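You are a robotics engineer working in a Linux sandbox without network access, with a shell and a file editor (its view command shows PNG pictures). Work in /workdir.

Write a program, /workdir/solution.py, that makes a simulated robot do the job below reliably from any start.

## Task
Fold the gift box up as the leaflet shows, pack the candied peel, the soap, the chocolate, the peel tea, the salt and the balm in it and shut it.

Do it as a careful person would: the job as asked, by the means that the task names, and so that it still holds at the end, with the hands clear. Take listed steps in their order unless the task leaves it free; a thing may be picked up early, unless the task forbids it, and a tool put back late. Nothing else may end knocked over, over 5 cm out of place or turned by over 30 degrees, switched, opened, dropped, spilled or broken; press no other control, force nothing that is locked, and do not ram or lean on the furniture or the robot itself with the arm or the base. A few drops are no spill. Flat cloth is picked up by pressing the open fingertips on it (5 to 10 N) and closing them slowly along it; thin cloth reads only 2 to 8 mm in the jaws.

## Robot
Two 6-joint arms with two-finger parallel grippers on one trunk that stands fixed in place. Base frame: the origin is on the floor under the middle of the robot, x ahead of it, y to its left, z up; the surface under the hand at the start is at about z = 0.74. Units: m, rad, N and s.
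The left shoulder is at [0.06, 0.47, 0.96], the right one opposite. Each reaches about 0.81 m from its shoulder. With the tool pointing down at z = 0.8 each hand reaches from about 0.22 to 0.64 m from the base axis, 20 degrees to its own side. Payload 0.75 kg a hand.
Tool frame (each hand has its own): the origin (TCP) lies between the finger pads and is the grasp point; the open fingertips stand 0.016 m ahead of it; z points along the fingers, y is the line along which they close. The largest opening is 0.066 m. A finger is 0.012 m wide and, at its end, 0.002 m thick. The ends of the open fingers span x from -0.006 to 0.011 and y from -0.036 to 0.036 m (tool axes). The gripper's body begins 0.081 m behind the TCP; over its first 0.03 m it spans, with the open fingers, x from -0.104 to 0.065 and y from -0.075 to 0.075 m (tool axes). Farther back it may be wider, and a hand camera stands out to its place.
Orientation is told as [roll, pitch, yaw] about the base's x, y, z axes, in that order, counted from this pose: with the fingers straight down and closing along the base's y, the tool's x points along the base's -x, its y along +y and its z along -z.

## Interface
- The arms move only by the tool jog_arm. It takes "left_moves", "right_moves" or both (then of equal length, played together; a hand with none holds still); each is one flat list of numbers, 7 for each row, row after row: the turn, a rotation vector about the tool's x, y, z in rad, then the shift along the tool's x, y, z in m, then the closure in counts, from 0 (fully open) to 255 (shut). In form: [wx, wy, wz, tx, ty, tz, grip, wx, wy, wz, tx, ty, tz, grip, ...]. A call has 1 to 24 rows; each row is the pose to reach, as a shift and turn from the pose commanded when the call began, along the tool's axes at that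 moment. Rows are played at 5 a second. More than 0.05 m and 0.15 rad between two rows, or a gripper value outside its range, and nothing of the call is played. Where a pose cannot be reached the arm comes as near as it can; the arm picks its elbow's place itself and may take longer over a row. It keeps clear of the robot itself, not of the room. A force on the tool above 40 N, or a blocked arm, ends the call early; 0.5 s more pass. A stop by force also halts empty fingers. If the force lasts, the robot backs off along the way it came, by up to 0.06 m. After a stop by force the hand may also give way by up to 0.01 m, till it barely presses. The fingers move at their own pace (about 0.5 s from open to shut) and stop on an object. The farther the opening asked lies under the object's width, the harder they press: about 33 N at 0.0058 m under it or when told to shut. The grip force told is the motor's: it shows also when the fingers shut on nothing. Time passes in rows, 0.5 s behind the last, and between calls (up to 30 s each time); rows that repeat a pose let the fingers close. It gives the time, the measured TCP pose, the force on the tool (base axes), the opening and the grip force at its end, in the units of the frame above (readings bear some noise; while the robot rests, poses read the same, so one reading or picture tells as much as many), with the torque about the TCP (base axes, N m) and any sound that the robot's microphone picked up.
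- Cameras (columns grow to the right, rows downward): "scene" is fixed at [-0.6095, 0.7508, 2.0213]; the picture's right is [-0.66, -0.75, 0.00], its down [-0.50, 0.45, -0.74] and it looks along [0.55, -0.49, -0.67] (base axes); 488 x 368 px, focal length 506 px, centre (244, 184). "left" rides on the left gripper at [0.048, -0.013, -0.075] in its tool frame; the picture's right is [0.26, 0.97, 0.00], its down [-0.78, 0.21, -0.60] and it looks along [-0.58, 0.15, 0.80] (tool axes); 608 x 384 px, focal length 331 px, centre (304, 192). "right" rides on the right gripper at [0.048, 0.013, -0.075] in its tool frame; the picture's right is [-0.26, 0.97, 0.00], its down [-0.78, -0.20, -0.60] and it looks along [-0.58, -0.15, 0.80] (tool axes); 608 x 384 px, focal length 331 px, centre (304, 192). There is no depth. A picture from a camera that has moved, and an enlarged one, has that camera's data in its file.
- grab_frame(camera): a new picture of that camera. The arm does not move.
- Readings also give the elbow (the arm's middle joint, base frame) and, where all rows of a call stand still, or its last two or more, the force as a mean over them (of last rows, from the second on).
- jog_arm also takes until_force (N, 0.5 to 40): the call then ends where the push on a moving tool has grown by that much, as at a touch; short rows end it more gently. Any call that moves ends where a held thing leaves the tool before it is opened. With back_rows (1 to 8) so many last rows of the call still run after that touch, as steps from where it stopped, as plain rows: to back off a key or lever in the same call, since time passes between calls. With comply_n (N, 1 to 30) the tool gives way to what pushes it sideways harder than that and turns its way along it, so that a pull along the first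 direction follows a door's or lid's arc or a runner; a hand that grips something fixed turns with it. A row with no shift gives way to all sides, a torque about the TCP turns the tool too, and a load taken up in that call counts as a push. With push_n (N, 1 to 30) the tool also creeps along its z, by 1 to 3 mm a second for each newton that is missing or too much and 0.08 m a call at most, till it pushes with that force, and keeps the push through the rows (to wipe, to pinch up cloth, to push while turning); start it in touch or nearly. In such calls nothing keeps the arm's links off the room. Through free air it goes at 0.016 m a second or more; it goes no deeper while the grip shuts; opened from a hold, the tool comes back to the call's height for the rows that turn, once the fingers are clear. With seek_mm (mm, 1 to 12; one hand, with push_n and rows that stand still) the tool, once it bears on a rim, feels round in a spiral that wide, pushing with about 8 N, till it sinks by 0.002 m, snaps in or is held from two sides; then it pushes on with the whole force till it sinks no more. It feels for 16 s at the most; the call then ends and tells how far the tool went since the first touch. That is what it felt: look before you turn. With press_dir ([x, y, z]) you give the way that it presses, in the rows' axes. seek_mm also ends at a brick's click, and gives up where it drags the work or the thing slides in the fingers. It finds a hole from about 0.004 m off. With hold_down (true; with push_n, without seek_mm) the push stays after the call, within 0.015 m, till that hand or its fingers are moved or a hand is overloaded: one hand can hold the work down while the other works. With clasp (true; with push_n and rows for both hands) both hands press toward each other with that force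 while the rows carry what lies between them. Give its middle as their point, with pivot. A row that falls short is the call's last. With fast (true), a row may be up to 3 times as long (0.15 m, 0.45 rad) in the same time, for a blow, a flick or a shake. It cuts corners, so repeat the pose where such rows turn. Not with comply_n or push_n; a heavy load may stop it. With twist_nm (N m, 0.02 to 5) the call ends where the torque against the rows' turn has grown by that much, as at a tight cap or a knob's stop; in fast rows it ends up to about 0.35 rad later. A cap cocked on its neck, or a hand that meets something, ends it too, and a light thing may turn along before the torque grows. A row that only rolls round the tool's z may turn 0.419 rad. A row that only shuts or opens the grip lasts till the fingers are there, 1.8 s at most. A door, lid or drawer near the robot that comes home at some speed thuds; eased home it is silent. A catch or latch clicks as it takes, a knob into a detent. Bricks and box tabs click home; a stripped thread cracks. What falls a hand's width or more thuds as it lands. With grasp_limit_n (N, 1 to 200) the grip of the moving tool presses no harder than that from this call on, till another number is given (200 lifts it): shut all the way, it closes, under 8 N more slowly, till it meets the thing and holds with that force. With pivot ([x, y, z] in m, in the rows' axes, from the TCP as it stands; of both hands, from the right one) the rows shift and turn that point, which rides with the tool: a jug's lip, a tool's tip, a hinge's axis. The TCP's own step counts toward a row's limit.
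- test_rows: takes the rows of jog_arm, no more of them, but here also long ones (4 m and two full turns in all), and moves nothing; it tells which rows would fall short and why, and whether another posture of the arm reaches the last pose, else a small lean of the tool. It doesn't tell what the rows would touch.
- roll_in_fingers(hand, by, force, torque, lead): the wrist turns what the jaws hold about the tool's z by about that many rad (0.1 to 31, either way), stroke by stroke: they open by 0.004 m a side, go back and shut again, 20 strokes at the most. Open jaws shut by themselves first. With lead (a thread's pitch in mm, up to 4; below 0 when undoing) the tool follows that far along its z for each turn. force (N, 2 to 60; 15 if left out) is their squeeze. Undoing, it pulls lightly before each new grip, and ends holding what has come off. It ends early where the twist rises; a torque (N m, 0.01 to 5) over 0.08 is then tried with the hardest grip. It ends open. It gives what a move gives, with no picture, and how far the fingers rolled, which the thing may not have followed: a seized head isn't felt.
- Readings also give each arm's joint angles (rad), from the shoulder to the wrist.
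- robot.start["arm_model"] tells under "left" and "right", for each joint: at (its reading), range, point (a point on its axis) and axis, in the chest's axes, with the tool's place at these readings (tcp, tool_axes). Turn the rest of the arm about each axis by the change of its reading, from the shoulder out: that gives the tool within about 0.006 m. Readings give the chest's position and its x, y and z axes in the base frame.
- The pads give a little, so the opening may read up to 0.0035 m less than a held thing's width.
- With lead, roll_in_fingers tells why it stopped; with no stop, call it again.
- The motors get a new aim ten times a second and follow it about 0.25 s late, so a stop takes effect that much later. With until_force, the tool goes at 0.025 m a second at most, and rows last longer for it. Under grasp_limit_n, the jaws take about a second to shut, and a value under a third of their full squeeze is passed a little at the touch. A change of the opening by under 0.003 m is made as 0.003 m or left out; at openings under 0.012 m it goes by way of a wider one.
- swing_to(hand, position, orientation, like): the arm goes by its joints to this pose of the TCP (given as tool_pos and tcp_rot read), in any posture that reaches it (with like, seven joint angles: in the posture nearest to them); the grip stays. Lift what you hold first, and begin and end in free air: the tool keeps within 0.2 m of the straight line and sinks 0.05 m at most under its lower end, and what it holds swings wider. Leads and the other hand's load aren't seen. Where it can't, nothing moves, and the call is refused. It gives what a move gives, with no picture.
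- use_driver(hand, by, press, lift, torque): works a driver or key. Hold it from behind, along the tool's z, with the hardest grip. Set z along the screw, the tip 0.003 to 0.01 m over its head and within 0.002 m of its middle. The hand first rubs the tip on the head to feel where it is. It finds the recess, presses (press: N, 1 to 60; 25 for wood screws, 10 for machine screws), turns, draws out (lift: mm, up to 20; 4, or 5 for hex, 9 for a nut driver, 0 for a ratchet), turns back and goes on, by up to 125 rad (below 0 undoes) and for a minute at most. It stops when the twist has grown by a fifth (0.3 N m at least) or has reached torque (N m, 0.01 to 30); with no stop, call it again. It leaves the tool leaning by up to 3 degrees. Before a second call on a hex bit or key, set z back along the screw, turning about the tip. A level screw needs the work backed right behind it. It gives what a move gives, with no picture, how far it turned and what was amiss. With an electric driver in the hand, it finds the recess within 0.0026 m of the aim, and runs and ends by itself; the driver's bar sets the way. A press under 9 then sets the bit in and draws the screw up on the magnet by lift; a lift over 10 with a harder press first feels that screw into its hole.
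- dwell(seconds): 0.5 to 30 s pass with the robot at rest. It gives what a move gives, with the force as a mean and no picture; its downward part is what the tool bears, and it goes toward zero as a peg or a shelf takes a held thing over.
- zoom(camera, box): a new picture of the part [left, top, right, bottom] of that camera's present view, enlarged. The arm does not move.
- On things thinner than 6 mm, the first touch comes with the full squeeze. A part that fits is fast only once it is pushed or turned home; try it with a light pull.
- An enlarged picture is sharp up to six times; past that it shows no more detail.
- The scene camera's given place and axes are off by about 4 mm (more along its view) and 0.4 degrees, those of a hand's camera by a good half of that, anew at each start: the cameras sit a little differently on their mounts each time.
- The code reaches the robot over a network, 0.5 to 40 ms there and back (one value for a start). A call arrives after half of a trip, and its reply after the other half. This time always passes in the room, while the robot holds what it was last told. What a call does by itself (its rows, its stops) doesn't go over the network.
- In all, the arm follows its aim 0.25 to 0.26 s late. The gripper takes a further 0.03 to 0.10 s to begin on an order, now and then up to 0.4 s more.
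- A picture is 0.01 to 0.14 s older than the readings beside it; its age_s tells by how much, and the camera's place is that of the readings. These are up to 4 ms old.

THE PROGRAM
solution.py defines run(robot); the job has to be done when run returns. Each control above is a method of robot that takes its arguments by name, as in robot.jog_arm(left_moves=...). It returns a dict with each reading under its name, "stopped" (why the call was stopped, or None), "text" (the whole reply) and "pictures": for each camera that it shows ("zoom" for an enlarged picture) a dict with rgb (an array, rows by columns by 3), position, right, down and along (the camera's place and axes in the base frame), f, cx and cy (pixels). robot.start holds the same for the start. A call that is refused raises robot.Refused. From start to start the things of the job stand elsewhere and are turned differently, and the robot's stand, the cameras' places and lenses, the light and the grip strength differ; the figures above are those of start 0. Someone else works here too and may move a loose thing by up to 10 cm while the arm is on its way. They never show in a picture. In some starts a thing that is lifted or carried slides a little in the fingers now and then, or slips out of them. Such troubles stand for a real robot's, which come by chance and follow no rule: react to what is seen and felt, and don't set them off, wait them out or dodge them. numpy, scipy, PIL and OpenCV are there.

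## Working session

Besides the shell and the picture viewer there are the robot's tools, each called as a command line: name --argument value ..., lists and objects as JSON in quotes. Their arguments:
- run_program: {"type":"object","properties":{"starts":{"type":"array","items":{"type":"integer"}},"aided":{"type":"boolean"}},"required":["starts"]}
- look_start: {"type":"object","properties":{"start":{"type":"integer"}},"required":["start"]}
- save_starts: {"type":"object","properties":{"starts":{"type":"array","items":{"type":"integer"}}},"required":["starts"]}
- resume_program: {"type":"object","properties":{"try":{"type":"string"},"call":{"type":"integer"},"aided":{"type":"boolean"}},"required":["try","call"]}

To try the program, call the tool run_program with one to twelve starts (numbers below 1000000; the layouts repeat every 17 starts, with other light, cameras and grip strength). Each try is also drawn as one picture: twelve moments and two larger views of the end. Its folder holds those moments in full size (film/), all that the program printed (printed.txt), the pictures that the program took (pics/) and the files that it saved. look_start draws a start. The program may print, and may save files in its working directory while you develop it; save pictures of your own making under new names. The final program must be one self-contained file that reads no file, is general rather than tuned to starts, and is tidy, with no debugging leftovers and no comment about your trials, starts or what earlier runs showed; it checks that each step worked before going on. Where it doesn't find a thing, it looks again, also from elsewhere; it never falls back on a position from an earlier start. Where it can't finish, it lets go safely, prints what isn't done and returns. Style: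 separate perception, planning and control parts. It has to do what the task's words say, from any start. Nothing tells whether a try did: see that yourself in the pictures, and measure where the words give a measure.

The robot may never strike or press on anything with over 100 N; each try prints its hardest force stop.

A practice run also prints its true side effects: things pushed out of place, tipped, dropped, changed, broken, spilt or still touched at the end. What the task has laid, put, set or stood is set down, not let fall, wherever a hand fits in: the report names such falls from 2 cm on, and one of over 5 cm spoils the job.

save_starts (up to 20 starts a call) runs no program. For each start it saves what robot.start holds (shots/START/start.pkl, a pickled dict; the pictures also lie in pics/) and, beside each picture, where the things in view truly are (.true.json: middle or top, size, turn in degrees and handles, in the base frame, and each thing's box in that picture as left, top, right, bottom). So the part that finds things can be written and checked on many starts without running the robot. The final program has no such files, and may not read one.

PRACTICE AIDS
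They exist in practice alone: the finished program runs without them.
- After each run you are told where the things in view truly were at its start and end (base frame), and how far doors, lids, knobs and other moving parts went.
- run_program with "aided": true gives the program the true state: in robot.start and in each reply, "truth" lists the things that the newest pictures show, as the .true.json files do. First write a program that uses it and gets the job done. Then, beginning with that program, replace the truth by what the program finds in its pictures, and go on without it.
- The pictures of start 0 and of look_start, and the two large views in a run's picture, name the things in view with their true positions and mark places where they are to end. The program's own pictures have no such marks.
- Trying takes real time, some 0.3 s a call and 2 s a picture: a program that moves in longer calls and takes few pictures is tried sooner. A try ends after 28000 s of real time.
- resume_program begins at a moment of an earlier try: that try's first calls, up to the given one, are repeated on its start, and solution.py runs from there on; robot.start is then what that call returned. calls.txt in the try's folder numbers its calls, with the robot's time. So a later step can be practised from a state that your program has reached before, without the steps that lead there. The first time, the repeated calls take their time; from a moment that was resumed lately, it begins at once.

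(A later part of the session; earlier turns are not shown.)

```bash
cd /workdir && cat src/a_geometry.py src/c_control.py
```

```text
"""Folds the gift box, packs the six gifts in it and shuts it."""

import cv2
import numpy as np
from scipy.optimize import least_squares
from scipy.spatial.transform import Rotation

# ======================================================================
# Geometry
# ======================================================================

UP = np.array([0.0, 0.0, 1.0])
DOWN_POSE = np.diag([-1.0, 1.0, -1.0])
HANDS = ("left", "right")
OTHER = {"left": "right", "right": "left"}
TABLE = 0.74
rad = np.radians


class Failed(Exception):
    """A step that could not be done."""


def vec(*values):
    return np.array(values, float)


def unit(v):
    v = np.asarray(v, float)
    return v / np.linalg.norm(v)


def wrap(angle):
    return (angle + np.pi) % (2 * np.pi) - np.pi


def turn(rotvec):
    return cv2.Rodrigues(np.asarray(rotvec, float))[0]


def turn_of(R):
    return Rotation.from_matrix(R).as_rotvec()


def pose(R=np.eye(3), p=(0, 0, 0)):
    T = np.eye(4)
    T[:3, :3] = R
    T[:3, 3] = p
    return T


def inverse(T):
    return pose(T[:3, :3].T, -T[:3, :3].T @ T[:3, 3])


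def apply(T, points):
    return np.asarray(points, float) @ T[:3, :3].T + T[:3, 3]


def twist(x):
    """Pose from a rotation vector and a shift."""
    return pose(turn(x[:3]), x[3:6])


def twist_of(T):
    return np.r_[turn_of(T[:3, :3]), T[:3, 3]]


def blend(A, B, t):
    R = A[:3, :3] @ turn(t * turn_of(A[:3, :3].T @ B[:3, :3]))
    return pose(R, (1 - t) * A[:3, 3] + t * B[:3, 3])


def on_table(x, y, yaw, height=0.0):
    return pose(turn([0, 0, yaw]), [x, y, TABLE + height])


# ======================================================================
# The robot's shape
# ======================================================================

SHOULDER = {"left": vec(0.06, 0.47, 0.96), "right": vec(0.06, -0.47, 0.96)}
MIRROR = {"left": -1.0, "right": 1.0}
UPPER_ARM, FOREARM, WRIST, CRANK = 0.3059, 0.2999, 0.1997, 0.196
Q_LOW = vec(-3.05, -1.81, 0.04, -3.05, -1.83, -3.05)
Q_HIGH = vec(3.05, 1.22, 3.10, 3.05, 2.19, 3.05)
OPEN = 0.066
TIP = vec(0.004, 0.0, 0.016)
FLARE = 0.096
FINGER = np.array([
    (0.0089, 0.0, 0.016), (-0.0007, 0.0, 0.016), (0.0089, 0.002, 0.016), (-0.0007, 0.002, 0.016),
    (0.0195, 0.005, -0.035), (0.0195, 0.023, -0.035), (0.031, 0.006, -0.050), (0.031, 0.029, -0.050),
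    (-0.027, 0.007, -0.058), (-0.027, 0.030, -0.058), (0.033, 0.007, -0.060), (0.033, 0.030, -0.060),
    (0.022, 0.009, -0.081), (0.022, 0.028, -0.081), (-0.022, 0.009, -0.081), (-0.022, 0.028, -0.081)])


def finger_hulls(width):
    """Corner points of the two fingers in the tool frame."""
    return [(FINGER + [0, width / 2, 0]) * [1, side, 1] for side in (1, -1)]


def finger_points(T, width, side=0):
    """Corner points of one finger (side +1 or -1) or of both, with the tool at T."""
    return apply(T, np.vstack([hull for s, hull in zip((1, -1), finger_hulls(width)) if s != -side]))


def pad_end(side, width):
    """The middle of a pad's end in the tool frame; side 0 for the middle between both."""
    return TIP + [0, side * width / 2, 0]


def block(low, high):
    return np.array([[x, y, z] for x in (low[0], high[0]) for y in (low[1], high[1]) for z in (low[2], high[2])])


def hand_hulls(width):
    """Convex parts that cover a hand, in the tool frame."""
    return finger_hulls(width) + [block((-0.035, -0.075, -0.13), (0.035, 0.075, -0.081)),
                                  block((-0.104, -0.025, -0.14), (-0.03, 0.025, -0.081)),
                                  block((0.03, -0.035, -0.11), (0.068, 0.035, -0.065)),
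                                  block((-0.04, -0.045, -0.23), (0.04, 0.045, -0.11))]


def hand_pose(point, along, closing, local=TIP):
    """The tool pose that points `along`, closes as nearly as can be along `closing`, and has `local` at `point`."""
    z = unit(along)
    y = unit(closing - np.dot(closing, z) * z)
    R = np.column_stack([np.cross(y, z), y, z])
    return pose(R, point - R @ local)


def leaning(way, degrees):
    """The direction that leans from straight down toward `way`."""
    return unit(way) * np.sin(rad(degrees)) - UP * np.cos(rad(degrees))


def shifted(T, shift):
    return pose(T[:3, :3], T[:3, 3] + shift)


def finger_pose(point, along, closing, side=0, width=0.0):
    """The pose with the end of one pad (side +1 or -1; 0 for both) over a point and down at its height."""
    T = hand_pose(point, along, closing, pad_end(side, width))
    return shifted(T, UP * (point[2] - finger_points(T, width, side)[:, 2].min()))


def chain(hand, q):
    """Elbow, wrist and tool pose at the joint angles q."""
    s = MIRROR[hand]
    waist = turn([0, 0, s * q[0]])
    elbow = SHOULDER[hand] + waist @ vec(np.sin(q[1] + CRANK), 0, np.cos(q[1] + CRANK)) * UPPER_ARM
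    forearm = waist @ turn([0, q[1] + q[2], 0])
    wrist = elbow + forearm[:, 2] * FOREARM
    R = forearm @ turn([0, 0, s * q[3]]) @ turn([0, q[4], 0]) @ turn([0, 0, s * q[5]])
    return elbow, wrist, pose(R, wrist + WRIST * R[:, 2])


def forward(hand, q):
    return chain(hand, q)[2]


def joint_loads(hand, q, point, force):
    """The torques with which the joints exert that force at that point."""
    s = MIRROR[hand]
    elbow, wrist, tool = chain(hand, q)
    across = turn([0, 0, s * q[0]])[:, 1]
    forearm = unit(wrist - elbow)
    axes = [s * UP, across, across, s * forearm, turn(s * q[3] * forearm) @ across, s * tool[:3, 2]]
    hubs = [SHOULDER[hand], SHOULDER[hand], elbow, wrist, wrist, wrist]
    return np.array([axis @ np.cross(point - hub, force) for axis, hub in zip(axes, hubs)])


def joints_for(hand, T):
    """Joint angles that give the tool pose T, or None where the arm is too short."""
    w = T[:3, 3] - WRIST * T[:3, 2] - SHOULDER[hand]
    azimuth, out = np.arctan2(w[1], w[0]), np.hypot(w[0], w[1])
    cos_bend = (w @ w - UPPER_ARM ** 2 - FOREARM ** 2) / (2 * UPPER_ARM * FOREARM)
    if abs(cos_bend) >= 1:
        return None
    bend = np.arccos(cos_bend)
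    upper = np.arctan2(out, w[2]) - np.arctan2(FOREARM * np.sin(bend), UPPER_ARM + FOREARM * cos_bend)
    M = (turn([0, 0, azimuth]) @ turn([0, upper + bend, 0])).T @ T[:3, :3]
    s = MIRROR[hand]
    return vec(s * azimuth, upper - CRANK, bend + CRANK, s * np.arctan2(M[1, 2], M[0, 2]),
               np.arccos(np.clip(M[2, 2], -1, 1)), s * np.arctan2(M[2, 1], -M[2, 0]))


class ArmErrors:
    """How an arm truly stands, against its readings: joint zeros, foot and camera mount."""

    SPREAD = np.r_[0.03, 0.012, 0.012, 0.06, 0.035, 0.06, [0.006] * 2, [0.005] * 3, [0.004] * 3, [0.003] * 3]

    def __init__(self, hand, values=None):
        self.hand = hand
        self.values = np.zeros(len(self.SPREAD)) if values is None else values
        v = self.values
        self.zeros = v[:6]
        tilt = turn([v[6], v[7], 0])
        self.foot = pose(tilt, SHOULDER[hand] - tilt @ SHOULDER[hand] + v[8:11])
        self.mount_turn = turn(v[11:14])
        self.mount_shift = v[14:17]

    def tool(self, q, read):
        return self.foot @ forward(self.hand, q + self.zeros) @ inverse(forward(self.hand, q)) @ read

    def mount(self, told):
        return pose(self.mount_turn @ told[:3, :3], told[:3, 3] + self.mount_shift)

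    def joints(self, T):
        q = joints_for(self.hand, inverse(self.foot) @ T)
        return None if q is None else q - self.zeros


# ======================================================================
# The box's shape: X across, Y from the front wall to the lid, origin in the floor's middle
# ======================================================================

CARD = 0.0026
HALF_X, HALF_Y, WALL = 0.0965, 0.0815, 0.055
FOLDING_PLACE = vec(0.39, 0.19, 0.0)


def _mirrored(outline):
    return [(-x, y) for x, y in outline[::-1]]


def _flipped(outline):
    return [(x, -y) for x, y in outline[::-1]]


def _both(half):
    return half + _mirrored(half)


_SIDE = [(0.0965, -0.0786), (0.1512, -0.0786), (0.1512, 0.0786), (0.0965, 0.0786)]
_EAR = [(0.0994, 0.0786), (0.1494, 0.0786), (0.1494, 0.118), (0.1394, 0.1378), (0.0994, 0.1378)]
_WING = [(0.0918, 0.1428), (0.101, 0.1444), (0.1102, 0.1504), (0.1206, 0.1612), (0.1302, 0.1756),
         (0.1388, 0.1944), (0.1388, 0.264), (0.0918, 0.2822)]
_INNER = [(0.0358, -0.1956), (0.0375, -0.1988), (0.068, -0.1988), (0.0698, -0.1956), (0.0907, -0.1956),
          (0.0936, -0.1432)]

# name: (parent, a point of the crease, its axis, outline)
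PANELS = {
    "floor": (None, (0, 0), (1, 0), _both([(0.0965, -0.0815), (0.0965, 0.0815)])),
    "right side": ("floor", (0.0965, 0), (0, -1), _SIDE),
    "left side": ("floor", (-0.0965, 0), (0, 1), _mirrored(_SIDE)),
    "right back ear": ("right side", (0.1244, 0.0786), (1, 0), _EAR),
    "left back ear": ("left side", (-0.1244, 0.0786), (1, 0), _mirrored(_EAR)),
    "right front ear": ("right side", (0.1244, -0.0786), (-1, 0), _flipped(_EAR)),
    "left front ear": ("left side", (-0.1244, -0.0786), (-1, 0), _flipped(_mirrored(_EAR))),
    "front wall": ("floor", (0, -0.0815), (-1, 0), _both([(0.0978, -0.1376), (0.0978, -0.0815)])),
    "wall top": ("front wall", (0, -0.1376), (-1, 0), _both([(0.094, -0.1432), (0.094, -0.1376)])),
    "inner wall": ("wall top", (0, -0.1432), (-1, 0), _both(_INNER)),
    "back wall": ("floor", (0, 0.0815), (1, 0), _both([(0.0963, 0.0815), (0.0963, 0.1368)])),
    "lid": ("back wall", (0, 0.1368), (1, 0), _both([(0.0922, 0.1368), (0.0922, 0.289)])),
    "right lid wing": ("lid", (0.0918, 0.2128), (0, -1), _WING),
    "left lid wing": ("lid", (-0.0918, 0.2128), (0, 1), _mirrored(_WING)),
    "lid flap": ("lid", (0, 0.289), (1, 0), _both([(0.087, 0.289), (0.0752, 0.3352)])),
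}
NAMES = list(PANELS)
OUTLINES = {name: np.array([(x, y, 0.0) for x, y in PANELS[name][3]]) for name in NAMES}


class Box:
    """Where the box lies and how far each crease is folded."""

    def __init__(self, place, angles=None):
        self.place = np.array(place, float)
        self.angles = dict.fromkeys(NAMES[1:], 0.0)
        self.angles.update(angles or {})

    @property
    def frame(self):
        return on_table(*self.place, CARD / 2)

    def folded(self, angles):
        return Box(self.place, {**self.angles, **angles})

    def frames(self):
        """For each panel, the pose that takes its points on the flat blank to the room."""
        frames = {"floor": self.frame}
        for name in NAMES[1:]:
            parent, point, axis, _ = PANELS[name]
            R, h = turn(vec(*axis, 0) * self.angles[name]), vec(*point, 0)
            frames[name] = frames[parent] @ pose(R, h - R @ h)
        return frames

    def point(self, x, y, z=0.0):
        return apply(self.frame, [x, y, z])

    def way(self, x, y, z=0.0):
        return self.frame[:3, :3] @ vec(x, y, z)


class Crease:
    """A crease of the box in the room: `out` runs over its unfolded panel, which folds toward `up`."""

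    def __init__(self, box, name, at=0.0):
        parent, point, axis, _ = PANELS[name]
        frame = box.frames()[parent]
        self.hinge = apply(frame, vec(*point, 0) + at * abs(vec(*axis, 0)))
        self.axis, self.up = frame[:3, :3] @ vec(*axis, 0), frame[:3, 2]
        self.out = np.cross(self.up, self.axis)
        self.fold = np.degrees(box.angles[name])

    def way(self, degrees):
        return self.out * np.cos(rad(degrees)) + self.up * np.sin(rad(degrees))

    def point(self, degrees, radius, outside=CARD / 2):
        """A point on the outer face of the panel, folded by that angle."""
        return self.hinge + radius * self.way(degrees) + outside * self.way(degrees - 90)

    def angle_of(self, point):
        """The fold at which the panel's outer face touches that point."""
        x, y = (point - self.hinge) @ self.out, (point - self.hinge) @ self.up
        return np.degrees(np.arctan2(y, x) + CARD / 2 / np.hypot(x, y)) % 360


def rest_after(degrees):
    """The fold that a crease keeps once it was held at that angle."""
    return 0.62 * (degrees - 8.5)


class Grip:
    """A hold on a panel by its faces: at a point of the flat blank, with the fingers pointing `along` it."""

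    def __init__(self, name, point, along, side):
        self.name, self.local = name, hand_pose(vec(*point), vec(*along, 0), side * UP)

    def on(self, box):
        return box.frames()[self.name] @ self.local

# ======================================================================
# Control
# ======================================================================

ROW_SHIFT, ROW_TURN, ROWS_A_CALL = 0.045, 0.14, 24
SAG_RATE = vec(0, 0.0223, 0.028, 0.11, 0.085, 0)
DRAG = vec(0.0038, 0.0133, 0.009, 0.0028, 0.0026, 0.006)
REVERSAL = 0.003
Q_EASY_LOW = vec(-2.5, -1.5, 0.7, -2.0, 0.3, -2.9)
Q_EASY_HIGH = vec(2.5, 1.12, 2.9, 2.0, 2.05, 2.9)
STIFFNESS = vec(85, 240, 215, 52, 80, 10)


def read_pose(reply, hand):
    R = Rotation.from_euler("xyz", reply[hand + "_tcp_rot"]).as_matrix() @ DOWN_POSE
    return pose(R, reply[hand + "_tool_pos"])


def counts(width):
    return float(np.clip(255 * (1 - width / OPEN), 0, 255))


def sag(hand, q):
    """How far the joints give under the arm's weight."""
    elbow, wrist, tool = chain(hand, q)
    load = joint_loads(hand, q, apply(tool, [0, 0, -0.11]), -UP)
    load[:3] += joint_loads(hand, q, (elbow + wrist) / 2, -0.9 * UP)[:3]
    load[:2] += joint_loads(hand, q, (elbow + SHOULDER[hand]) / 2, -0.8 * UP)[:2]
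    return SAG_RATE * load


class Step:
    """A tool pose with an opening and a force to exert; what is left out stays as it was."""

    def __init__(self, tool=None, width=None, push=None):
        self.tool, self.width = tool, width
        self.push = None if push is None else np.zeros(3) + push

    def then(self, step):
        step = step if isinstance(step, Step) else Step(step)
        return Step(*(old if new is None else new for old, new in
                      zip((self.tool, self.width, self.push), (step.tool, step.width, step.push))))

    def toward(self, step, t):
        return Step(blend(self.tool, step.tool, t), (1 - t) * self.width + t * step.width,
                    (1 - t) * self.push + t * step.push)


class Arm:
    """One arm: its readings, its errors and what it was last told."""

    def __init__(self, hand, reply):
        self.hand = hand
        self.errors = ArmErrors(hand)
        self.lift = 0.0
        self.take(reply)
        self.told_mount = inverse(self.read) @ camera_pose(reply["pictures"][hand])
        self.grip = OPEN
        self.restart()

    def take(self, reply):
        self.read = read_pose(reply, self.hand)
        self.q = np.delete(reply[self.hand + "_joint angles"], 2)
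        self.width = reply[self.hand + "_grip_width"]
        self.force = np.array(reply[self.hand + "_ft_force"])
        self.squeeze = reply[self.hand + "_gripper_force"]

    def restart(self):
        """Takes the measured pose as the ordered one, as the robot does after a stop."""
        self.ordered = self.read.copy()
        self.aim = self.q.copy()
        self.heading = np.zeros(6)
        self.push = np.zeros(3)

    @property
    def tool(self):
        """Where the tool truly is."""
        return shifted(self.errors.tool(self.q, self.read), self.lift * UP)

    @property
    def goal(self):
        """Where the tool was last meant to be."""
        return shifted(self.errors.tool(self.aim, forward(self.hand, self.aim)), self.lift * UP)

    def lowest(self, side=0):
        """The height of the lowest point of one finger (side +1 or -1) or of both."""
        return finger_points(self.tool, self.width, side)[:, 2].min()

    def hulls(self):
        """Convex parts that cover the hand and the forearm, in the room."""
        elbow, wrist, _ = chain(self.hand, self.q)
        joint = block([-0.035] * 3, [0.035] * 3)
        return [apply(self.tool, hull) for hull in hand_hulls(self.width)] + [np.vstack([elbow + joint, wrist + joint])]

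    def joints(self, T):
        q = self.errors.joints(shifted(T, -self.lift * UP))
        if q is None or np.any(q < Q_LOW + 0.03) or np.any(q > Q_HIGH - 0.015):
            raise Failed(f"the {self.hand} hand cannot reach {np.round(T[:3, 3], 3)}")
        return q

    def at_ease(self, T):
        """Whether the arm takes that pose with room to spare."""
        q = self.errors.joints(T)
        return q is not None and np.all(q > Q_EASY_LOW) and np.all(q < Q_EASY_HIGH)

    def easiest(self, poses):
        """The first of the poses that the arm takes with room to spare."""
        for T in poses:
            if self.at_ease(T):
                return T
        raise Failed(f"the {self.hand} hand cannot reach its work")

    def order_for(self, q, push):
        """The pose to order so that, in spite of sag and friction, the joints come to q and exert that push."""
        self.heading = np.clip(self.heading + (q - self.aim) / REVERSAL, -1, 1)
        self.aim, self.push = q, push
        give = joint_loads(self.hand, q, apply(forward(self.hand, q), TIP), push) / STIFFNESS
        return forward(self.hand, q - sag(self.hand, q) + DRAG * self.heading + give)


class Body:
    """Moves the two arms along true poses."""

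    def __init__(self, robot):
        self.robot = robot
        self.arms = {hand: Arm(hand, robot.start) for hand in HANDS}
        self.reply = robot.start

    def take(self, reply):
        self.reply = reply
        for arm in self.arms.values():
            arm.take(reply)

    def swing(self, hand, q):
        arm = self.arms[hand]
        arm.heading[:] = 0
        order = arm.order_for(q, np.zeros(3))
        angles = Rotation.from_matrix(order[:3, :3] @ DOWN_POSE).as_euler("xyz")
        self.take(self.robot.swing_to(hand=hand, position=order[:3, 3].tolist(), orientation=angles.tolist(),
                                      like=np.insert(q, 2, 0).tolist()))
        arm.ordered = order

    def travel(self, hand, end, width=None):
        """Takes a hand through free air, by a straight way of its joints."""
        arm = self.arms[hand]
        start = arm.aim
        width = arm.grip if width is None else width
        trail = [forward(hand, start + t * (end - start)) for t in np.linspace(0, 1, 9)]
        gaps = np.array([twist_of(inverse(A) @ B) for A, B in zip(trail, trail[1:])])
        n = int(8 * max(np.linalg.norm(gaps[:, :3], axis=1).max() / 0.13,
                        np.linalg.norm(gaps[:, 3:], axis=1).max() / 0.04)) + 1
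        step = Step(None, width, 0)
        return self.play({hand: [(start + (k + 1) / n * (end - start), step) for k in range(n)]})

    def limit_grip(self, hand, force):
        arm = self.arms[hand]
        self.take(self.robot.jog_arm(**{hand + "_moves": [0.0] * 6 + [counts(arm.grip)]}, grasp_limit_n=force))

    def wait(self, seconds):
        self.take(self.robot.dwell(seconds=seconds))

    def move(self, speed=0.15, **paths):
        """Takes each hand through its list of steps; two lists are played together."""
        tracks = {}
        for hand, path in paths.items():
            arm = self.arms[hand]
            tracks[hand] = [Step(arm.goal, arm.grip, arm.push)]
            for step in path:
                tracks[hand].append(tracks[hand][-1].then(step))
        legs = max(map(len, tracks.values()))
        for track in tracks.values():
            track += [track[-1]] * (legs - len(track))
        shift = min(speed / 5, 0.03)
        plan = {hand: [] for hand in tracks}
        for k in range(1, legs):
            gaps = [twist_of(inverse(track[k - 1].tool) @ track[k].tool) for track in tracks.values()]
            n = int(max(max(np.linalg.norm(gap[3:]) / shift, np.linalg.norm(gap[:3]) / min(0.11, shift * 12))
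                        for gap in gaps)) + 1
            for hand, track in tracks.items():
                steps = [track[k - 1].toward(track[k], (i + 1) / n) for i in range(n)]
                plan[hand] += [(self.arms[hand].joints(step.tool), step) for step in steps]
        return self.play(plan)

    def play(self, plan):
        orders = self._within_limits({hand: [(self.arms[hand].order_for(q, step.push), step.width) for q, step in rows]
                                      for hand, rows in plan.items()})
        for first in range(0, len(next(iter(orders.values()))), ROWS_A_CALL):
            call = {}
            for hand, rows in orders.items():
                arm, rows = self.arms[hand], rows[first:first + ROWS_A_CALL]
                back = inverse(arm.ordered)
                call[hand + "_moves"] = [float(v) for T, width in rows for v in (*twist_of(back @ T), counts(width))]
                arm.ordered, arm.grip = rows[-1]
            self.take(self.robot.jog_arm(**call))
            if self.reply["stopped"]:
                for hand in orders:
                    self.arms[hand].restart()
                return False
        return True

    def _within_limits(self, orders):
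        """Adds rows where the step between two is longer than the robot takes."""
        last = {hand: self.arms[hand].ordered for hand in orders}
        out = {hand: [] for hand in orders}
        for row in zip(*orders.values()):
            steps = [twist_of(inverse(last[hand]) @ T) for hand, (T, _) in zip(orders, row)]
            n = int(max(max(np.linalg.norm(s[:3]) / ROW_TURN, np.linalg.norm(s[3:]) / ROW_SHIFT) for s in steps)) + 1
            for hand, (T, width) in zip(orders, row):
                out[hand] += [(blend(last[hand], T, (k + 1) / n), width) for k in range(n)]
                last[hand] = T
        return out

    def look(self, hand):
        """A picture from that hand's camera, once the arm has come to rest."""
        arm = self.arms[hand]
        self.take(self.robot.dwell(seconds=0.5))
        picture = self.robot.grab_frame(camera=hand)["pictures"][hand]
        view = View(picture, hand, arm.told_mount, arm.width, arm.errors)
        for hull in self.arms[OTHER[hand]].hulls():
            view.hide(apply(inverse(view.camera), hull), 6)
        return view
```

```bash
cd /workdir && cat src/d_planning.py
```

```text
# ======================================================================
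# Planning: the moves of the job
# ======================================================================

CLEAR = 0.12
LOOKOUTS = {
    "left": [(-0.15, 0.3, 2.1, 0.85, 1.5, -0.1), (0.35, 0.2, 2.0, 0.15, 0.35, -1.65), (0.2, -0.1, 2.6, 1.3, 0.5, -2.1),
             (0.45, 0.65, 1.3, 0.0, 1.35, -2.15), (1.4, 0.55, 1.5, -1.25, 1.0, -2.35),
             (1.55, 0.1, 2.3, -1.65, 1.05, -1.85), (1.2, 0.6, 1.15, -0.1, 1.7, 0.65)],
    "right": [(0.6, 0.2, 2.1, -0.25, 0.4, -0.5), (1.4, 0.45, 1.6, -1.1, 0.75, -2.6), (0.6, 0.9, 0.85, 0.4, 1.6, -1.05),
              (0.1, 0.45, 2.0, 0.95, 1.3, -1.3), (1.4, 0.5, 1.4, -0.55, 1.6, 0.8), (0.3, 0.75, 1.4, 1.1, 1.15, 2.55),
              (0.15, -0.3, 2.6, 1.6, 0.8, 1.5)]}
PARKED = {hand: hand_pose(vec(0.33, -0.36 * MIRROR[hand], 0.95), -UP, vec(0, 1, 0)) for hand in HANDS}


def outward(hand, point):
    """The level direction from that hand's shoulder to a point."""
    return unit((point - SHOULDER[hand]) * [1, 1, 0])


class Job:
    def __init__(self, body):
        self.body, self.arms = body, body.arms
        self.box = Box(FOLDING_PLACE)

    def note(self, text):
        pass

    # ---- getting about ----

    def move(self, hand, steps, speed=0.15):
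        return self.body.move(speed=speed, **{hand: steps})

    def rise(self, hand, height=CLEAR):
        """Lets go of any push and takes the hand straight up."""
        arm = self.arms[hand]
        here = arm.tool if arm.push.any() else arm.goal
        if here[2, 3] < TABLE + height - 0.005:
            self.move(hand, [Step(here, push=0), shifted(here, UP * (TABLE + height - here[2, 3]))])

    def go_over(self, hand, T, width, height=CLEAR):
        self.rise(hand, height)
        self.body.travel(hand, self.arms[hand].joints(shifted(T, UP * max(TABLE + height - T[2, 3], 0))), width)

    def park(self, hand):
        self.go_over(hand, PARKED[hand], None)

    def make_good(self, hand, T, local=TIP, ways=(1, 1, 1), within=0.0012):
        """Moves on by what a point of the hand still lacks of its place in the pose T."""
        arm = self.arms[hand]
        for _ in range(4):
            lack = (apply(T, local) - apply(arm.tool, local)) * ways
            if np.linalg.norm(lack) < within:
                break
            self.move(hand, [shifted(arm.goal, 0.8 * lack * min(1, 0.01 / np.linalg.norm(lack)))], 0.03)

    # ---- looking ----

    def get_bearings(self):
        """Finds the flat blank, and by it how both arms truly stand."""
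        for hand in HANDS:
            self.body.swing(hand, self.arms[hand].joints(PARKED[hand]))
        for _ in range(4):
            views = []
            for hand in HANDS:
                for joints in LOOKOUTS[hand]:
                    self.body.travel(hand, vec(*joints), OPEN)
                    views.append(self.body.look(hand))
                self.park(hand)
            found = calibrate_on_blank(views)
            if found:
                errors, self.box = found
                for hand in HANDS:
                    self.arms[hand].errors = errors[hand]
                return
        raise Failed("the flat box was not found")

    def view_of(self, hand, point, distance=0.28, way=None, slope=66):
        """Looks at a point along the level direction `way`, from as nearly that slope as the arm allows."""
        arm = self.arms[hand]
        way = outward(hand, point) if way is None else unit(way)
        right = np.cross(UP, way)

        def tool(slope):
            along = leaning(way, 100 - slope)
            place = point - distance * leaning(way, 90 - slope)
            return pose(np.column_stack([right, np.cross(along, right), along]), place) @ inverse(arm.told_mount)

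        self.go_over(hand, arm.easiest(tool(s) for s in range(slope, 20, -4)), OPEN)
        return self.body.look(hand)

    def survey(self, hand, x, y, name=None, **how):
        """Looks at that part of the box and brings what is known of it up to date."""
        view = self.view_of(hand, self.box.point(x, y), **how)
        self.box, agreement = follow_box(view, self.box, name)
        return agreement

    # ---- holding and sliding the box ----

    def press(self, hand, x, y, force, lean):
        """Presses the shut fingers on a panel that lies flat, and learns by the touch how high they truly are."""
        arm = self.arms[hand]
        T = finger_pose(self.box.point(x, y, CARD / 2), leaning(vec(0, MIRROR[hand], 0), lean), vec(0, 1, 0))
        self.go_over(hand, T, 0)
        self.move(hand, [shifted(T, 0.012 * UP)])
        self.move(hand, [T, Step(push=-force / 2 * UP), Step(push=-force * UP)], 0.03)
        arm.lift = np.clip(arm.lift + TABLE + CARD - arm.lowest(), -0.005, 0.005)

    def drag_to(self, place, hands):
        """Slides the box with the hands that press on it."""
        spots = {hand: apply(inverse(self.box.frame), apply(self.arms[hand].tool, TIP)) for hand in hands}
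        way = [Box(self.box.place + t * (place - self.box.place), self.box.angles) for t in (1 / 3, 2 / 3, 1)]
        self.body.move(speed=0.06, **{
            hand: [shifted(self.arms[hand].goal, box.point(*spot) - self.box.point(*spot)) for box in way]
            for hand, spot in spots.items()})
        self.box = way[-1]
        for _ in range(5):
            lacks = {hand: (self.box.point(*spot) - apply(self.arms[hand].tool, TIP)) * [1, 1, 0]
                     for hand, spot in spots.items()}
            if max(map(np.linalg.norm, lacks.values())) < 0.002:
                break
            self.body.move(speed=0.04, **{hand: [shifted(self.arms[hand].goal, lack)] for hand, lack in lacks.items()})
        self.body.move(speed=0.04, **{hand: [self.arms[hand].tool] for hand in hands})

    def take(self, hand, name, point, along, states, force=15):
        """Grips a standing panel so that the hand can follow it through those states of the box."""
        arm = self.arms[hand]
        grips = [Grip(name, point, along, side) for side in (1, -1)]
        grips = [grip for grip in grips if all(arm.at_ease(grip.on(box)) for box in states)]
        if not grips:
            raise Failed(f"the {hand} hand cannot reach the {name}")
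        grip = min(grips, key=lambda grip: max(abs(arm.joints(grip.on(box))[5]) for box in states))
        T = pose(grip.on(states[0])[:3, :3], grip.on(self.box)[:3, 3])
        above = shifted(T, -0.035 * T[:3, 2])
        self.go_over(hand, above, 0.03)
        self.move(hand, [above])
        self.make_good(hand, above, within=0.002)
        self.body.limit_grip(hand, force)
        self.move(hand, [shifted(arm.goal, 0.035 * T[:3, 2])], 0.06)
        self.make_good(hand, T, within=0.002)
        self.move(hand, [Step(width=0)] * 6)
        self.note("  gripped")
        return grip

    def let_go(self, hand, width=0.026):
        arm = self.arms[hand]
        self.move(hand, [arm.tool] + [Step(width=width)] * 2, 0.05)
        self.move(hand, [shifted(arm.goal, -0.04 * arm.goal[:3, 2])], 0.08)

    def carry(self, hand, name, point, along, place):
        """Takes the box to that place by a standing wall."""
        arm, start = self.arms[hand], self.box.place
        way = [Box(start + t * (place - start), self.box.angles) for t in np.linspace(0, 1, 5)]
        self.take(hand, name, point, along, way)
        held = inverse(self.box.frame) @ arm.tool
        self.move(hand, [shifted(box.frame @ held, 0.004 * UP) for box in way] + [way[-1].frame @ held], 0.07)
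        self.box = way[-1]
        self.make_good(hand, self.box.frame @ held, within=0.002)
        self.let_go(hand)

    def fold_ear(self, hand, name, end=136):
        """Grips an ear, turns it well past square, holds it there and brings it back to where it rests."""
        wall, (x, y), _, _ = PANELS[name]
        across, along = np.sign(x), np.sign(y)

        def states(*degrees):
            return [self.box.folded({wall: rad(87), name: rad(a)}) for a in np.linspace(*degrees, 8)]

        there, back = states(np.degrees(self.box.angles[name]), end), states(end, rest_after(end) - 4)
        grip = self.take(hand, name, (across * 0.129, along * 0.110, 0), (-across, 0), there, 20)
        self.move(hand, [grip.on(box) for box in there], 0.05)
        self.make_good(hand, grip.on(there[-1]))
        self.body.wait(6.0)
        self.note("  turned")
        self.box = self.box.folded({name: back[-1].angles[name]})
        self.move(hand, [grip.on(box) for box in back], 0.05)
        self.let_go(hand)

    # ---- folding a panel that lies flat, with one hand ----

    def stroke(self, hand, crease, depth, sway):
        """One finger pins the card behind a crease; the other takes the panel's edge up, and over where it can."""
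        arm = self.arms[hand]
        side = 1 if np.cross(crease.up, crease.out) @ outward(hand, crease.hinge) < 0 else -1
        reach, height = depth * np.cos(rad(crease.fold)), depth * np.sin(rad(max(crease.fold, 0)))
        flat = height < 0.004

        def rolled(point, finger, degrees, gap):
            return finger_pose(point, unit(sway - crease.way(degrees + 90)), side * crease.way(degrees), finger, gap)

        self.body.limit_grip(hand, 5 if flat else 8)
        if flat:
            width = min(depth + 0.014, OPEN)
            foot = crease.hinge + (depth + 0.004) * crease.out - CARD / 2 * UP
            self.land(hand, rolled(foot, side, -6, width), width, 3)
            foot = foot - 0.007 * crease.out
            self.move(hand, [shifted(arm.goal, -0.007 * crease.out)], 0.02)
            self.make_good(hand, rolled(foot, side, -6, width), pad_end(side, width), (1, 1, 0), 0.0015)
            foot = apply(arm.tool, pad_end(side, width)) * [1, 1, 0] + TABLE * UP
            self.move(hand, [Step(rolled(foot, side, -5, width), push=-15 * UP)], 0.02)
            level = arm.lowest(side)
            for degrees in np.arange(-3.0, 1.5, 0.35):
                self.move(hand, [rolled(foot, side, degrees, width)], 0.02)
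                if arm.lowest(side) > max(level + 0.0003, arm.lowest(-side) - 0.0033):
                    break
            self.note(f"  level {degrees:.1f} rise {(arm.lowest(side) - level) * 1000:.2f}")
            start, back, height = degrees, arm.width - depth, 0.0
        else:
            start, back = -1.0, min(OPEN - 0.005 - reach + FLARE * height, 0.032)
            self.land(hand, rolled(crease.hinge - back * crease.out + CARD / 2 * UP, -side, start, OPEN), OPEN, 15)
        pin = apply(arm.tool, pad_end(-side, arm.width)) * [1, 1, 0] + (TABLE + CARD) * UP
        back = back if flat else (crease.hinge - pin) @ crease.out

        def lead(degrees):
            """By how much the panel is ahead of the hand's roll while its edge sticks to the finger."""
            return np.arcsin(min((height + back * np.sin(rad(degrees))) / depth, 0.93))

        def carried(degrees):
            gap = depth * np.cos(lead(degrees)) + back * np.cos(rad(degrees)) - FLARE * height
            return Step(rolled(pin, -side, degrees, gap), gap - (0.010 if flat else 0.007))

        roll = 27 if flat else 42
        self.move(hand, [carried(start)] * 5, 0.02)
        self.note("  touch")
        self.move(hand, [carried(a) for a in np.linspace(start, roll, 7)], 0.035)
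        fold = roll + np.degrees(lead(roll))
        if lead(roll) > rad(58):
            self.note("  rolled")
            lean = rad(roll) + FLARE
            fold = min(np.degrees(lean + np.arccos(-np.cos(lean) * back / depth)), 139 if depth > 0.05 else 170)
            gap = (back * np.sin(rad(fold)) + CARD) / np.sin(rad(fold - roll))
            self.body.limit_grip(hand, 16)
            self.move(hand, [Step(rolled(pin, -side, roll, gap), max(gap - 0.006, 0), -17 * UP)], 0.008)
        self.body.wait(6.0)
        self.note(f"  held {fold:.0f} back {back * 1000:.1f} grip {arm.grip * 1000:.1f}")
        self.move(hand, [Step(rolled(pin, -side, roll, OPEN), OPEN, -10 * UP)], 0.02)
        self.move(hand, [Step(arm.tool, push=0), shifted(rolled(pin, -side, roll, OPEN), 0.005 * UP),
                         shifted(rolled(pin + 0.004 * crease.out, -side, 15, OPEN), 0.012 * UP)], 0.06)
        return rest_after(fold)

    def land(self, hand, T, width, force):
        """Comes down on the pose T from above and presses there."""
        hover = shifted(T, 0.008 * UP)
        self.go_over(hand, T, width)
        self.move(hand, [shifted(T, 0.06 * UP)])
        self.make_good(hand, shifted(T, 0.06 * UP), within=0.002)
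        self.move(hand, [hover], 0.08)
        self.make_good(hand, hover)
        self.move(hand, [shifted(self.arms[hand].goal, -0.008 * UP), Step(push=-force / 2 * UP),
                         Step(push=-force * UP)], 0.03)

    def fold_flat_panel(self, hand, name, at, depth, sway, goal):
        for _ in range(8):
            crease = Crease(self.box, name, at)
            if crease.fold > goal:
                return
            rest = self.stroke(hand, crease, depth, sway)
            self.box = self.box.folded({name: rad(rest)})
            x, y, _ = apply(inverse(self.box.frame), crease.hinge)
            self.survey(hand, 0.5 * x, y - 0.03, name)
            self.note(f"{name} {rest:.0f}")
        raise Failed(f"the {name} would not fold")
```

```bash
cd /workdir && cat src/b_perception.py
```

```text
# ======================================================================
# Perception
# ======================================================================

def camera_pose(picture):
    u, _, v = np.linalg.svd(np.column_stack([picture["right"], picture["down"], picture["along"]]))
    return pose(u @ v, picture["position"])


def sample(image, uv):
    grid = uv.reshape(-1, 1, 2) if uv.ndim == 2 else uv
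    grid = grid.astype(np.float32)
    return cv2.remap(image, grid[..., 0], grid[..., 1], cv2.INTER_LINEAR).reshape(uv.shape[:-1] + image.shape[2:])


def in_front(points, near=0.01):
    """The part of a polygon (camera frame) that lies before the camera."""
    kept = []
    for a, b in zip(points, np.roll(points, -1, 0)):
        if a[2] >= near:
            kept.append(a)
        if (a[2] >= near) != (b[2] >= near):
            kept.append(a + (b - a) * (near - a[2]) / (b[2] - a[2]))
    return np.array(kept)


class View:
    """A picture from a hand's camera, with the arm's state at that time."""

    def __init__(self, picture, hand, told_mount, width, errors):
        self.rgb, self.f = picture["rgb"], picture["f"]
        self.centre = vec(picture["cx"] - 0.5, picture["cy"] - 0.5)
        self.shape = self.rgb.shape[:2]
        self.hand, self.told_mount, self.width = hand, told_mount, width
        self.read = camera_pose(picture) @ inverse(told_mount)
        self.q = joints_for(hand, self.read)
        self.camera = self.camera_by(errors)
        soft = cv2.GaussianBlur(self.rgb.astype(np.float32), (0, 0), 0.7)
        self.warmth = soft[..., 0] - soft[..., 2]
        tint = np.log(soft[..., 0] + 12) - np.log(soft[..., 2] + 12)
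        self.tint = tint
        self.hidden = np.zeros(self.shape, np.float32)
        for hull in finger_hulls(width):
            self.hide(apply(inverse(errors.mount(told_mount)), hull), 8 if errors.values.any() else 20)

    @property
    def evidence(self):
        """+1 where card is seen, -1 where something else is, 0 where the robot hides it."""
        return (np.where(self.tint > 0.25, 1, -1) * (1 - self.hidden)).astype(np.float32)

    def camera_by(self, errors):
        return errors.tool(self.q, self.read) @ errors.mount(self.told_mount)

    def pixels(self, Q):
        """Pixels of points given in the camera's frame."""
        return self.centre + self.f * Q[..., :2] / np.maximum(Q[..., 2:], 1e-3)

    def project(self, P):
        return self.pixels(apply(inverse(self.camera), P))

    def on_plane(self, uv, z):
        rays = np.concatenate([(uv - self.centre) / self.f, np.ones(uv.shape[:-1] + (1,))], -1) @ self.camera[:3, :3].T
        return self.camera[:3, 3] + rays * ((z - self.camera[2, 3]) / np.minimum(rays[..., 2:], -1e-3))

    def hide(self, Q, margin, near=0.006):
        """Marks what the convex body with the corners Q (camera frame) covers."""
        front, back = Q[Q[:, 2] >= near], Q[Q[:, 2] < near]
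        if len(front) == 0:
            return
        if len(back):
            t = (near - front[:, None, 2]) / (back[None, :, 2] - front[:, None, 2])
            front = np.vstack([front, (front[:, None] + t[..., None] * (back[None] - front[:, None])).reshape(-1, 3)])
        hull = cv2.convexHull(np.clip(self.pixels(front), -2e4, 2e4).astype(np.int32))
        cv2.fillConvexPoly(self.hidden, hull, 1.0)
        cv2.polylines(self.hidden, [hull], True, 1.0, 2 * margin)

    def card_edges(self, uv, outward, reach, hidden=None):
        """How far along `outward` the card ends, near each pixel uv, and where such an end was found."""
        k = 3
        steps = np.arange(-reach - k, reach + k + 1.0)
        line = uv[:, None] + steps[None, :, None] * outward[:, None]
        warmth, tint = sample(self.warmth, line), sample(self.tint, line)
        lost = sample(1 - (self.hidden if hidden is None else hidden), line) < 0.99

        def at(offset):
            return slice(k + offset, len(steps) - k + offset)

        drop = warmth[:, at(-1)] - warmth[:, at(1)] + 0.5 * (warmth[:, at(-2)] - warmth[:, at(2)])
        fits = (tint[:, at(-3)] > 0.2) & (tint[:, at(-3)] - tint[:, at(3)] > 0.15) & ~lost[:, at(-3)] & ~lost[:, at(3)]
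        score = np.where(fits, drop, 0) * np.exp(-0.5 * (steps[at(0)] / (0.9 * reach)) ** 2)
        i, j = np.arange(len(uv)), np.clip(score.argmax(1), 1, score.shape[1] - 2)
        a, b, c = drop[i, j - 1], drop[i, j], drop[i, j + 1]
        offset = steps[at(0)][j] + np.clip(0.5 * (a - c) / np.minimum(a - 2 * b + c, -1e-3), -1, 1)
        visible = ~lost[:, len(steps) // 2]
        return offset, (score[i, j] > 8) & visible, visible


def _rim_points(step=0.004):
    rows = []
    for index, name in enumerate(NAMES):
        for a, b in zip(OUTLINES[name], np.roll(OUTLINES[name], -1, 0)):
            n = int(np.linalg.norm(b - a) / step)
            rows += [[index, *(a + (k + 0.5) / n * (b - a)), *unit(b - a)] for k in range(n)]
    rows = np.array(rows)
    return rows[:, 0].astype(int), rows[:, 1:4], rows[:, 4:]


def _carried_by(name):
    return [] if name is None else [name] + _carried_by(PANELS[name][0])


RIM_PANEL, RIM_POINT, RIM_WAY = _rim_points()
MOVES = np.array([[crease in _carried_by(name) for crease in NAMES] for name in NAMES])


def box_mask(view, box, camera=None):
    to_camera = inverse(view.camera if camera is None else camera)
    mask = np.zeros(view.shape, np.uint8)
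    for name, frame in box.frames().items():
        Q = in_front(apply(to_camera @ frame, OUTLINES[name]))
        if len(Q) > 2:
            cv2.fillPoly(mask, [np.round(np.clip(view.pixels(Q), -3e4, 3e4) * 16).astype(np.int32)], 1, 8, 4)
    return mask.astype(np.float32)


def silhouette(view, box, camera):
    """Points on the box's outline as seen: their panels, places (camera frame) and outward ways (picture)."""
    frames = box.frames()
    T = np.array([inverse(camera) @ frames[name] for name in NAMES])[RIM_PANEL]
    Q = np.einsum("nij,nj->ni", T[:, :3, :3], RIM_POINT) + T[:, :3, 3]
    uv = view.pixels(Q)
    along = view.pixels(Q + 1e-3 * np.einsum("nij,nj->ni", T[:, :3, :3], RIM_WAY)) - uv
    outward = along[:, ::-1] * [1, -1] / (np.linalg.norm(along, axis=1, keepdims=True) + 1e-9)
    mask = box_mask(view, box, camera)
    step = sample(mask, uv - 3 * outward) - sample(mask, uv + 3 * outward)
    outward *= np.sign(step)[:, None]
    keep = ((abs(step) > 0.8) & (Q[:, 2] > 0.03) & (sample(mask, uv + 6 * outward) < 0.2)
            & np.all((uv > 5) & (uv < vec(*view.shape[::-1]) - 6), axis=1))
    face = T[:, :3, 2]
    Q = Q + face * np.sign(((view.pixels(Q + 1e-3 * face) - uv) * outward).sum(1))[:, None] * CARD / 2
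    return RIM_PANEL[keep], Q[keep], outward[keep]


def pixel_rates(view, Q, outward):
    """Pixels moved outward for each metre that the points Q move (camera frame)."""
    return np.column_stack([outward, -(outward * Q[:, :2]).sum(1) / Q[:, 2]]) * view.f / Q[:, 2:]


def robust_step(J, offsets, prior, pull, reach):
    """Least squares that lets go of strays; gives the step, its information and the residuals."""
    x = np.zeros(J.shape[1])
    for scale in (1.0, 0.5, 0.25, 0.25, 0.25, 0.25):
        weight = 1 / (1 + ((offsets - J @ x) / (scale * reach)) ** 2) / (reach / 3) ** 2
        information = (J * weight[:, None]).T @ J
        x = np.linalg.solve(information + prior, (J * weight[:, None]).T @ offsets + prior @ pull)
    return x, information, offsets - J @ x


def fit_camera(view, box, camera, reaches=(40, 40, 30, 20, 14, 10, 6, 4, 3, 3)):
    """The camera's pose by the box's outline, its information, and the share of the outline that agrees."""
    prior = np.diag([1 / 0.02 ** 2] * 3 + [1 / 0.004 ** 2] * 3)
    for reach in reaches:
        _, Q, outward = silhouette(view, box, camera)
        if len(Q) < 20:
            return None
        offsets, found, visible = view.card_edges(view.pixels(Q), outward, reach)
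        if found.sum() < 20:
            return None
        rates = pixel_rates(view, Q[found], outward[found])
        J = -np.hstack([np.cross(Q[found], rates), rates])
        x, information, rest = robust_step(J, offsets[found], prior, np.zeros(6), reach)
        camera = camera @ twist(x)
    return camera, information, (abs(rest) < 1).sum() / max(visible.sum(), 60)


def fit_box(views, box, doubt, slack=0.01, reaches=(30, 20, 14, 10, 6, 4, 3, 3)):
    """The box as the views show it, and the share of each panel's outline that agrees.

    `doubt` tells for some creases by how many degrees they may be off; `slack` does so for the place, in m.
    """
    spread = np.r_[slack, slack, slack * 6, [rad(doubt.get(name, 0.5)) for name in NAMES[1:]],
                   np.tile([0.002] * 3 + [0.0006] * 3, len(views))]
    first = np.r_[box.place, list(box.angles.values()), np.zeros(6 * len(views))]
    x, n = first.copy(), 2 + len(NAMES)
    for reach in reaches:
        creases = [Crease(box, name) for name in NAMES[1:]]
        blocks, offsets, panels, shown = [], [], [], []
        for k, view in enumerate(views):
            camera = view.camera @ twist(x[n + 6 * k:n + 6 * k + 6])
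            panel, Q, outward = silhouette(view, box, camera)
            if len(Q) == 0:
                continue
            offset, found, visible = view.card_edges(view.pixels(Q), outward, reach)
            shown.append(panel[visible])
            panel, Q = panel[found], Q[found]
            rates = pixel_rates(view, Q, outward[found])
            P, ways = apply(camera, Q), rates @ camera[:3, :3].T
            J = np.zeros((len(Q), len(x)))
            J[:, :2] = ways[:, :2]
            J[:, 2] = (np.cross(UP, P - box.point(0, 0)) * ways).sum(1)
            for c, crease in enumerate(creases):
                J[:, 3 + c] = (np.cross(crease.axis, P - crease.hinge) * ways).sum(1) * MOVES[panel, c + 1]
            J[:, n + 6 * k:n + 6 * k + 6] = -np.hstack([np.cross(Q, rates), rates])
            blocks.append(J), offsets.append(offset[found]), panels.append(panel)
        if sum(map(len, blocks)) < 20:
            return box, Agreement(np.zeros(0, int), np.zeros(0, int))
        step, _, rest = robust_step(np.vstack(blocks), np.concatenate(offsets), np.diag(4 / spread ** 2), first - x,
                                    reach)
        x += step
        box = Box(x[:3], dict(zip(NAMES[1:], x[3:n])))
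    return box, Agreement(np.concatenate(shown), np.concatenate(panels)[abs(rest) < 1.5])


class Agreement:
    """For each panel, how many points of its outline should be seen, and how many were."""

    def __init__(self, shown, found):
        self.shown, self.found = (np.bincount(panels, minlength=len(NAMES)) for panels in (shown, found))

    def share(self, *names):
        picks = [NAMES.index(name) for name in names or NAMES]
        return self.found[picks].sum() / max(self.shown[picks].sum(), 10 if names else 40)


def search_box(view, box, count=5):
    """Likely places of the box, anywhere near: its shadow from the camera is matched with the card seen."""
    cell, low, half, found = 0.005, vec(-0.2, -0.6), 76, []
    grid = low + cell * np.stack(np.mgrid[:250, :260], -1)
    Q = apply(inverse(view.camera), np.concatenate([grid, np.full(grid.shape[:2] + (1,), TABLE)], -1))
    evidence = sample(view.evidence, view.pixels(Q)) * (Q[..., 2] > 0.02)
    eye = view.camera[:3, 3]
    for yaw in np.arange(-np.pi, np.pi, rad(5)):
        shape = np.zeros((2 * half + 1,) * 2, np.float32)
        for name, frame in Box([*box.place[:2], yaw], box.angles).frames().items():
            P = apply(frame, OUTLINES[name])
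            P = eye + (P - eye) * (eye[2] - TABLE) / np.maximum(eye[2] - P[:, 2:], 0.03)
            corners = (P[:, :2] - box.place[:2])[:, ::-1] / cell + half
            cv2.fillPoly(shape, [np.round(corners * 16).astype(np.int32)], 1.0, 8, 4)
        score = cv2.matchTemplate(evidence, shape, cv2.TM_CCORR)
        at = np.unravel_index(score.argmax(), score.shape)
        found.append((score.max(), Box([*(low + cell * (np.array(at) + half)), yaw], box.angles)))
    return [box for _, box in sorted(found, key=lambda item: -item[0])[:count]]


def search_fold(view, box, name, degrees):
    """The box with that crease at the one of these angles that covers the card seen best."""
    evidence = view.evidence
    return max((box.folded({name: rad(a)}) for a in degrees), key=lambda box: (box_mask(view, box) * evidence).sum())


def follow_box(view, box, name=None):
    """The box as it is now, given how it was thought to be and the crease that was last worked on."""
    def fitted(box, slack):
        if name is None:
            return fit_box([view], box, {}, slack)
        box = fit_box([view], box, {name: 15}, slack, (30, 20, 12, 6))[0]
        return fit_box([view], search_fold(view, box, name, range(0, 125, 3)), {name: 10}, 0.004, (12, 8, 6, 4, 3, 3))

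    fits = [fitted(box, 0.01)]
    if fits[0][1].share() < 0.85:
        fits += [fitted(guess, 0.015) for guess in search_box(view, box)]
    return max(fits, key=lambda fit: fit[1].share())


def finger_edges():
    """Points and ways along the fingers' outline as their own camera sees it, and a point within."""
    y, rows = OPEN / 2, []
    lines = (((0.0008, y, 0.016), (0.0074, y, 0.016), 8),
             ((-0.0014, y + 0.0002, 0.014), (-0.0149, y + 0.0038, -0.024), 16),
             ((0.0095, y + 0.0041, 0.013), (0.0152, y + 0.015, -0.014), 16))
    for side in (vec(1, 1, 1), vec(1, -1, 1)):
        for a, b, n in lines:
            a, b = side * a, side * b
            rows += [[a + t * (b - a), unit(b - a), side * (0.002, y + 0.004, -0.002)] for t in np.linspace(0, 1, n)]
    return np.moveaxis(np.array(rows), 1, 0)


def find_fingertips(views):
    """Where the middle between the open fingertips lies in the camera's frame, from views over the card."""
    to_camera = inverse(views[0].told_mount)
    points, ways, within = finger_edges()
    shift, nothing = np.zeros(3), np.zeros(views[0].shape, np.float32)
    for reach in (30, 30, 18, 10, 5, 3, 3):
        Q = apply(to_camera, points) + shift
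        uv = views[0].pixels(Q)
        along = views[0].pixels(Q + 1e-3 * ways @ to_camera[:3, :3].T) - uv
        inward = along[:, ::-1] * [1, -1] / np.linalg.norm(along, axis=1, keepdims=True)
        inward *= np.sign(((views[0].pixels(apply(to_camera, within) + shift) - uv) * inward).sum(1))[:, None]
        seen = [view.card_edges(uv, inward, reach, nothing) for view in views]
        J = np.vstack([pixel_rates(views[0], Q, inward)[found] for _, found, _ in seen])
        offsets = np.concatenate([offsets[found] for offsets, found, _ in seen])
        x, information, _ = robust_step(J, offsets, np.eye(3) / 0.003 ** 2, -shift, reach)
        shift += x
    return apply(to_camera, TIP) + shift, information


def whitener(information, noise):
    """Weights for a measurement with that information and some further, independent noise."""
    n = len(information)
    covariance = np.linalg.inv(information + 1e-3 * np.eye(n)) + np.diag(np.square(noise))
    return np.linalg.cholesky(np.linalg.inv(covariance)).T


def calibrate(sightings, fingertips):
    """The errors of both arms and the blank's place that best explain all sightings, and each one's misfit.

    A sighting is (view, camera pose in the blank's frame, its information, the blank's rough place).
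    """
    n = len(ArmErrors.SPREAD)
    weights = [whitener(information / 4, [0.0015] * 3 + [0.0004] * 3) for _, _, information, _ in sightings]
    tip_weights = {hand: whitener(information / 4, [0.0002] * 3) for hand, (_, information) in fingertips.items()}
    mounts = {view.hand: view.told_mount for view, *_ in sightings}

    def unpack(x):
        return {hand: ArmErrors(hand, x[k * n:(k + 1) * n]) for k, hand in enumerate(HANDS)}, x[2 * n:]

    def misfit(x):
        errors, place = unpack(x)
        rows = [x[:2 * n] / np.tile(ArmErrors.SPREAD, 2)]
        for hand, (tip, _) in fingertips.items():
            rows.append(tip_weights[hand] @ (apply(inverse(errors[hand].mount(mounts[hand])), TIP) - tip))
        for (view, camera, _, _), weight in zip(sightings, weights):
            seen = Box(place).frame @ camera
            rows.append(weight @ twist_of(inverse(seen) @ view.camera_by(errors[view.hand])))
        return np.concatenate(rows)

    x = np.r_[np.zeros(2 * n), np.median([place for *_, place in sightings], axis=0)]
    x = least_squares(misfit, x, x_scale=0.01, max_nfev=15).x
    x = least_squares(misfit, x, x_scale=0.01, loss="soft_l1", f_scale=2.0, max_nfev=15).x
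    rest = np.sqrt((misfit(x)[-6 * len(sightings):].reshape(-1, 6) ** 2).mean(1))
    return (*unpack(x), rest)


def calibrate_on_blank(views):
    """The arms' errors and the flat blank's place from views of it, or None where they don't agree."""
    def sighting(view, guesses, camera):
        fits = [(fit_camera(view, box, camera), box) for box in guesses]
        fits = [(fit, box) for fit, box in fits if fit and fit[2] > 0.8]
        if fits:
            (camera, information, _), box = max(fits, key=lambda item: item[0][2])
            return view, inverse(box.frame) @ camera, information, box.place

    fingertips = {hand: find_fingertips([view for view in views if view.hand == hand]) for hand in HANDS}
    sightings = [sighting(view, search_box(view, Box(FOLDING_PLACE), 4), view.camera) for view in views]
    for _ in range(2):
        sightings = [found for found in sightings if found]
        if min(sum(found[0].hand == hand for found in sightings) for hand in HANDS) < 3:
            return None
        errors, place, rest = calibrate(sightings, fingertips)
        sightings = [sighting(view, [Box(place)], view.camera_by(errors[view.hand])) for view in views]
    good = [sum(found is not None and found[0].hand == hand for found in sightings) for hand in HANDS]
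    return (errors, Box(place)) if rest.max() < 2.5 and min(good) >= 6 else None
```

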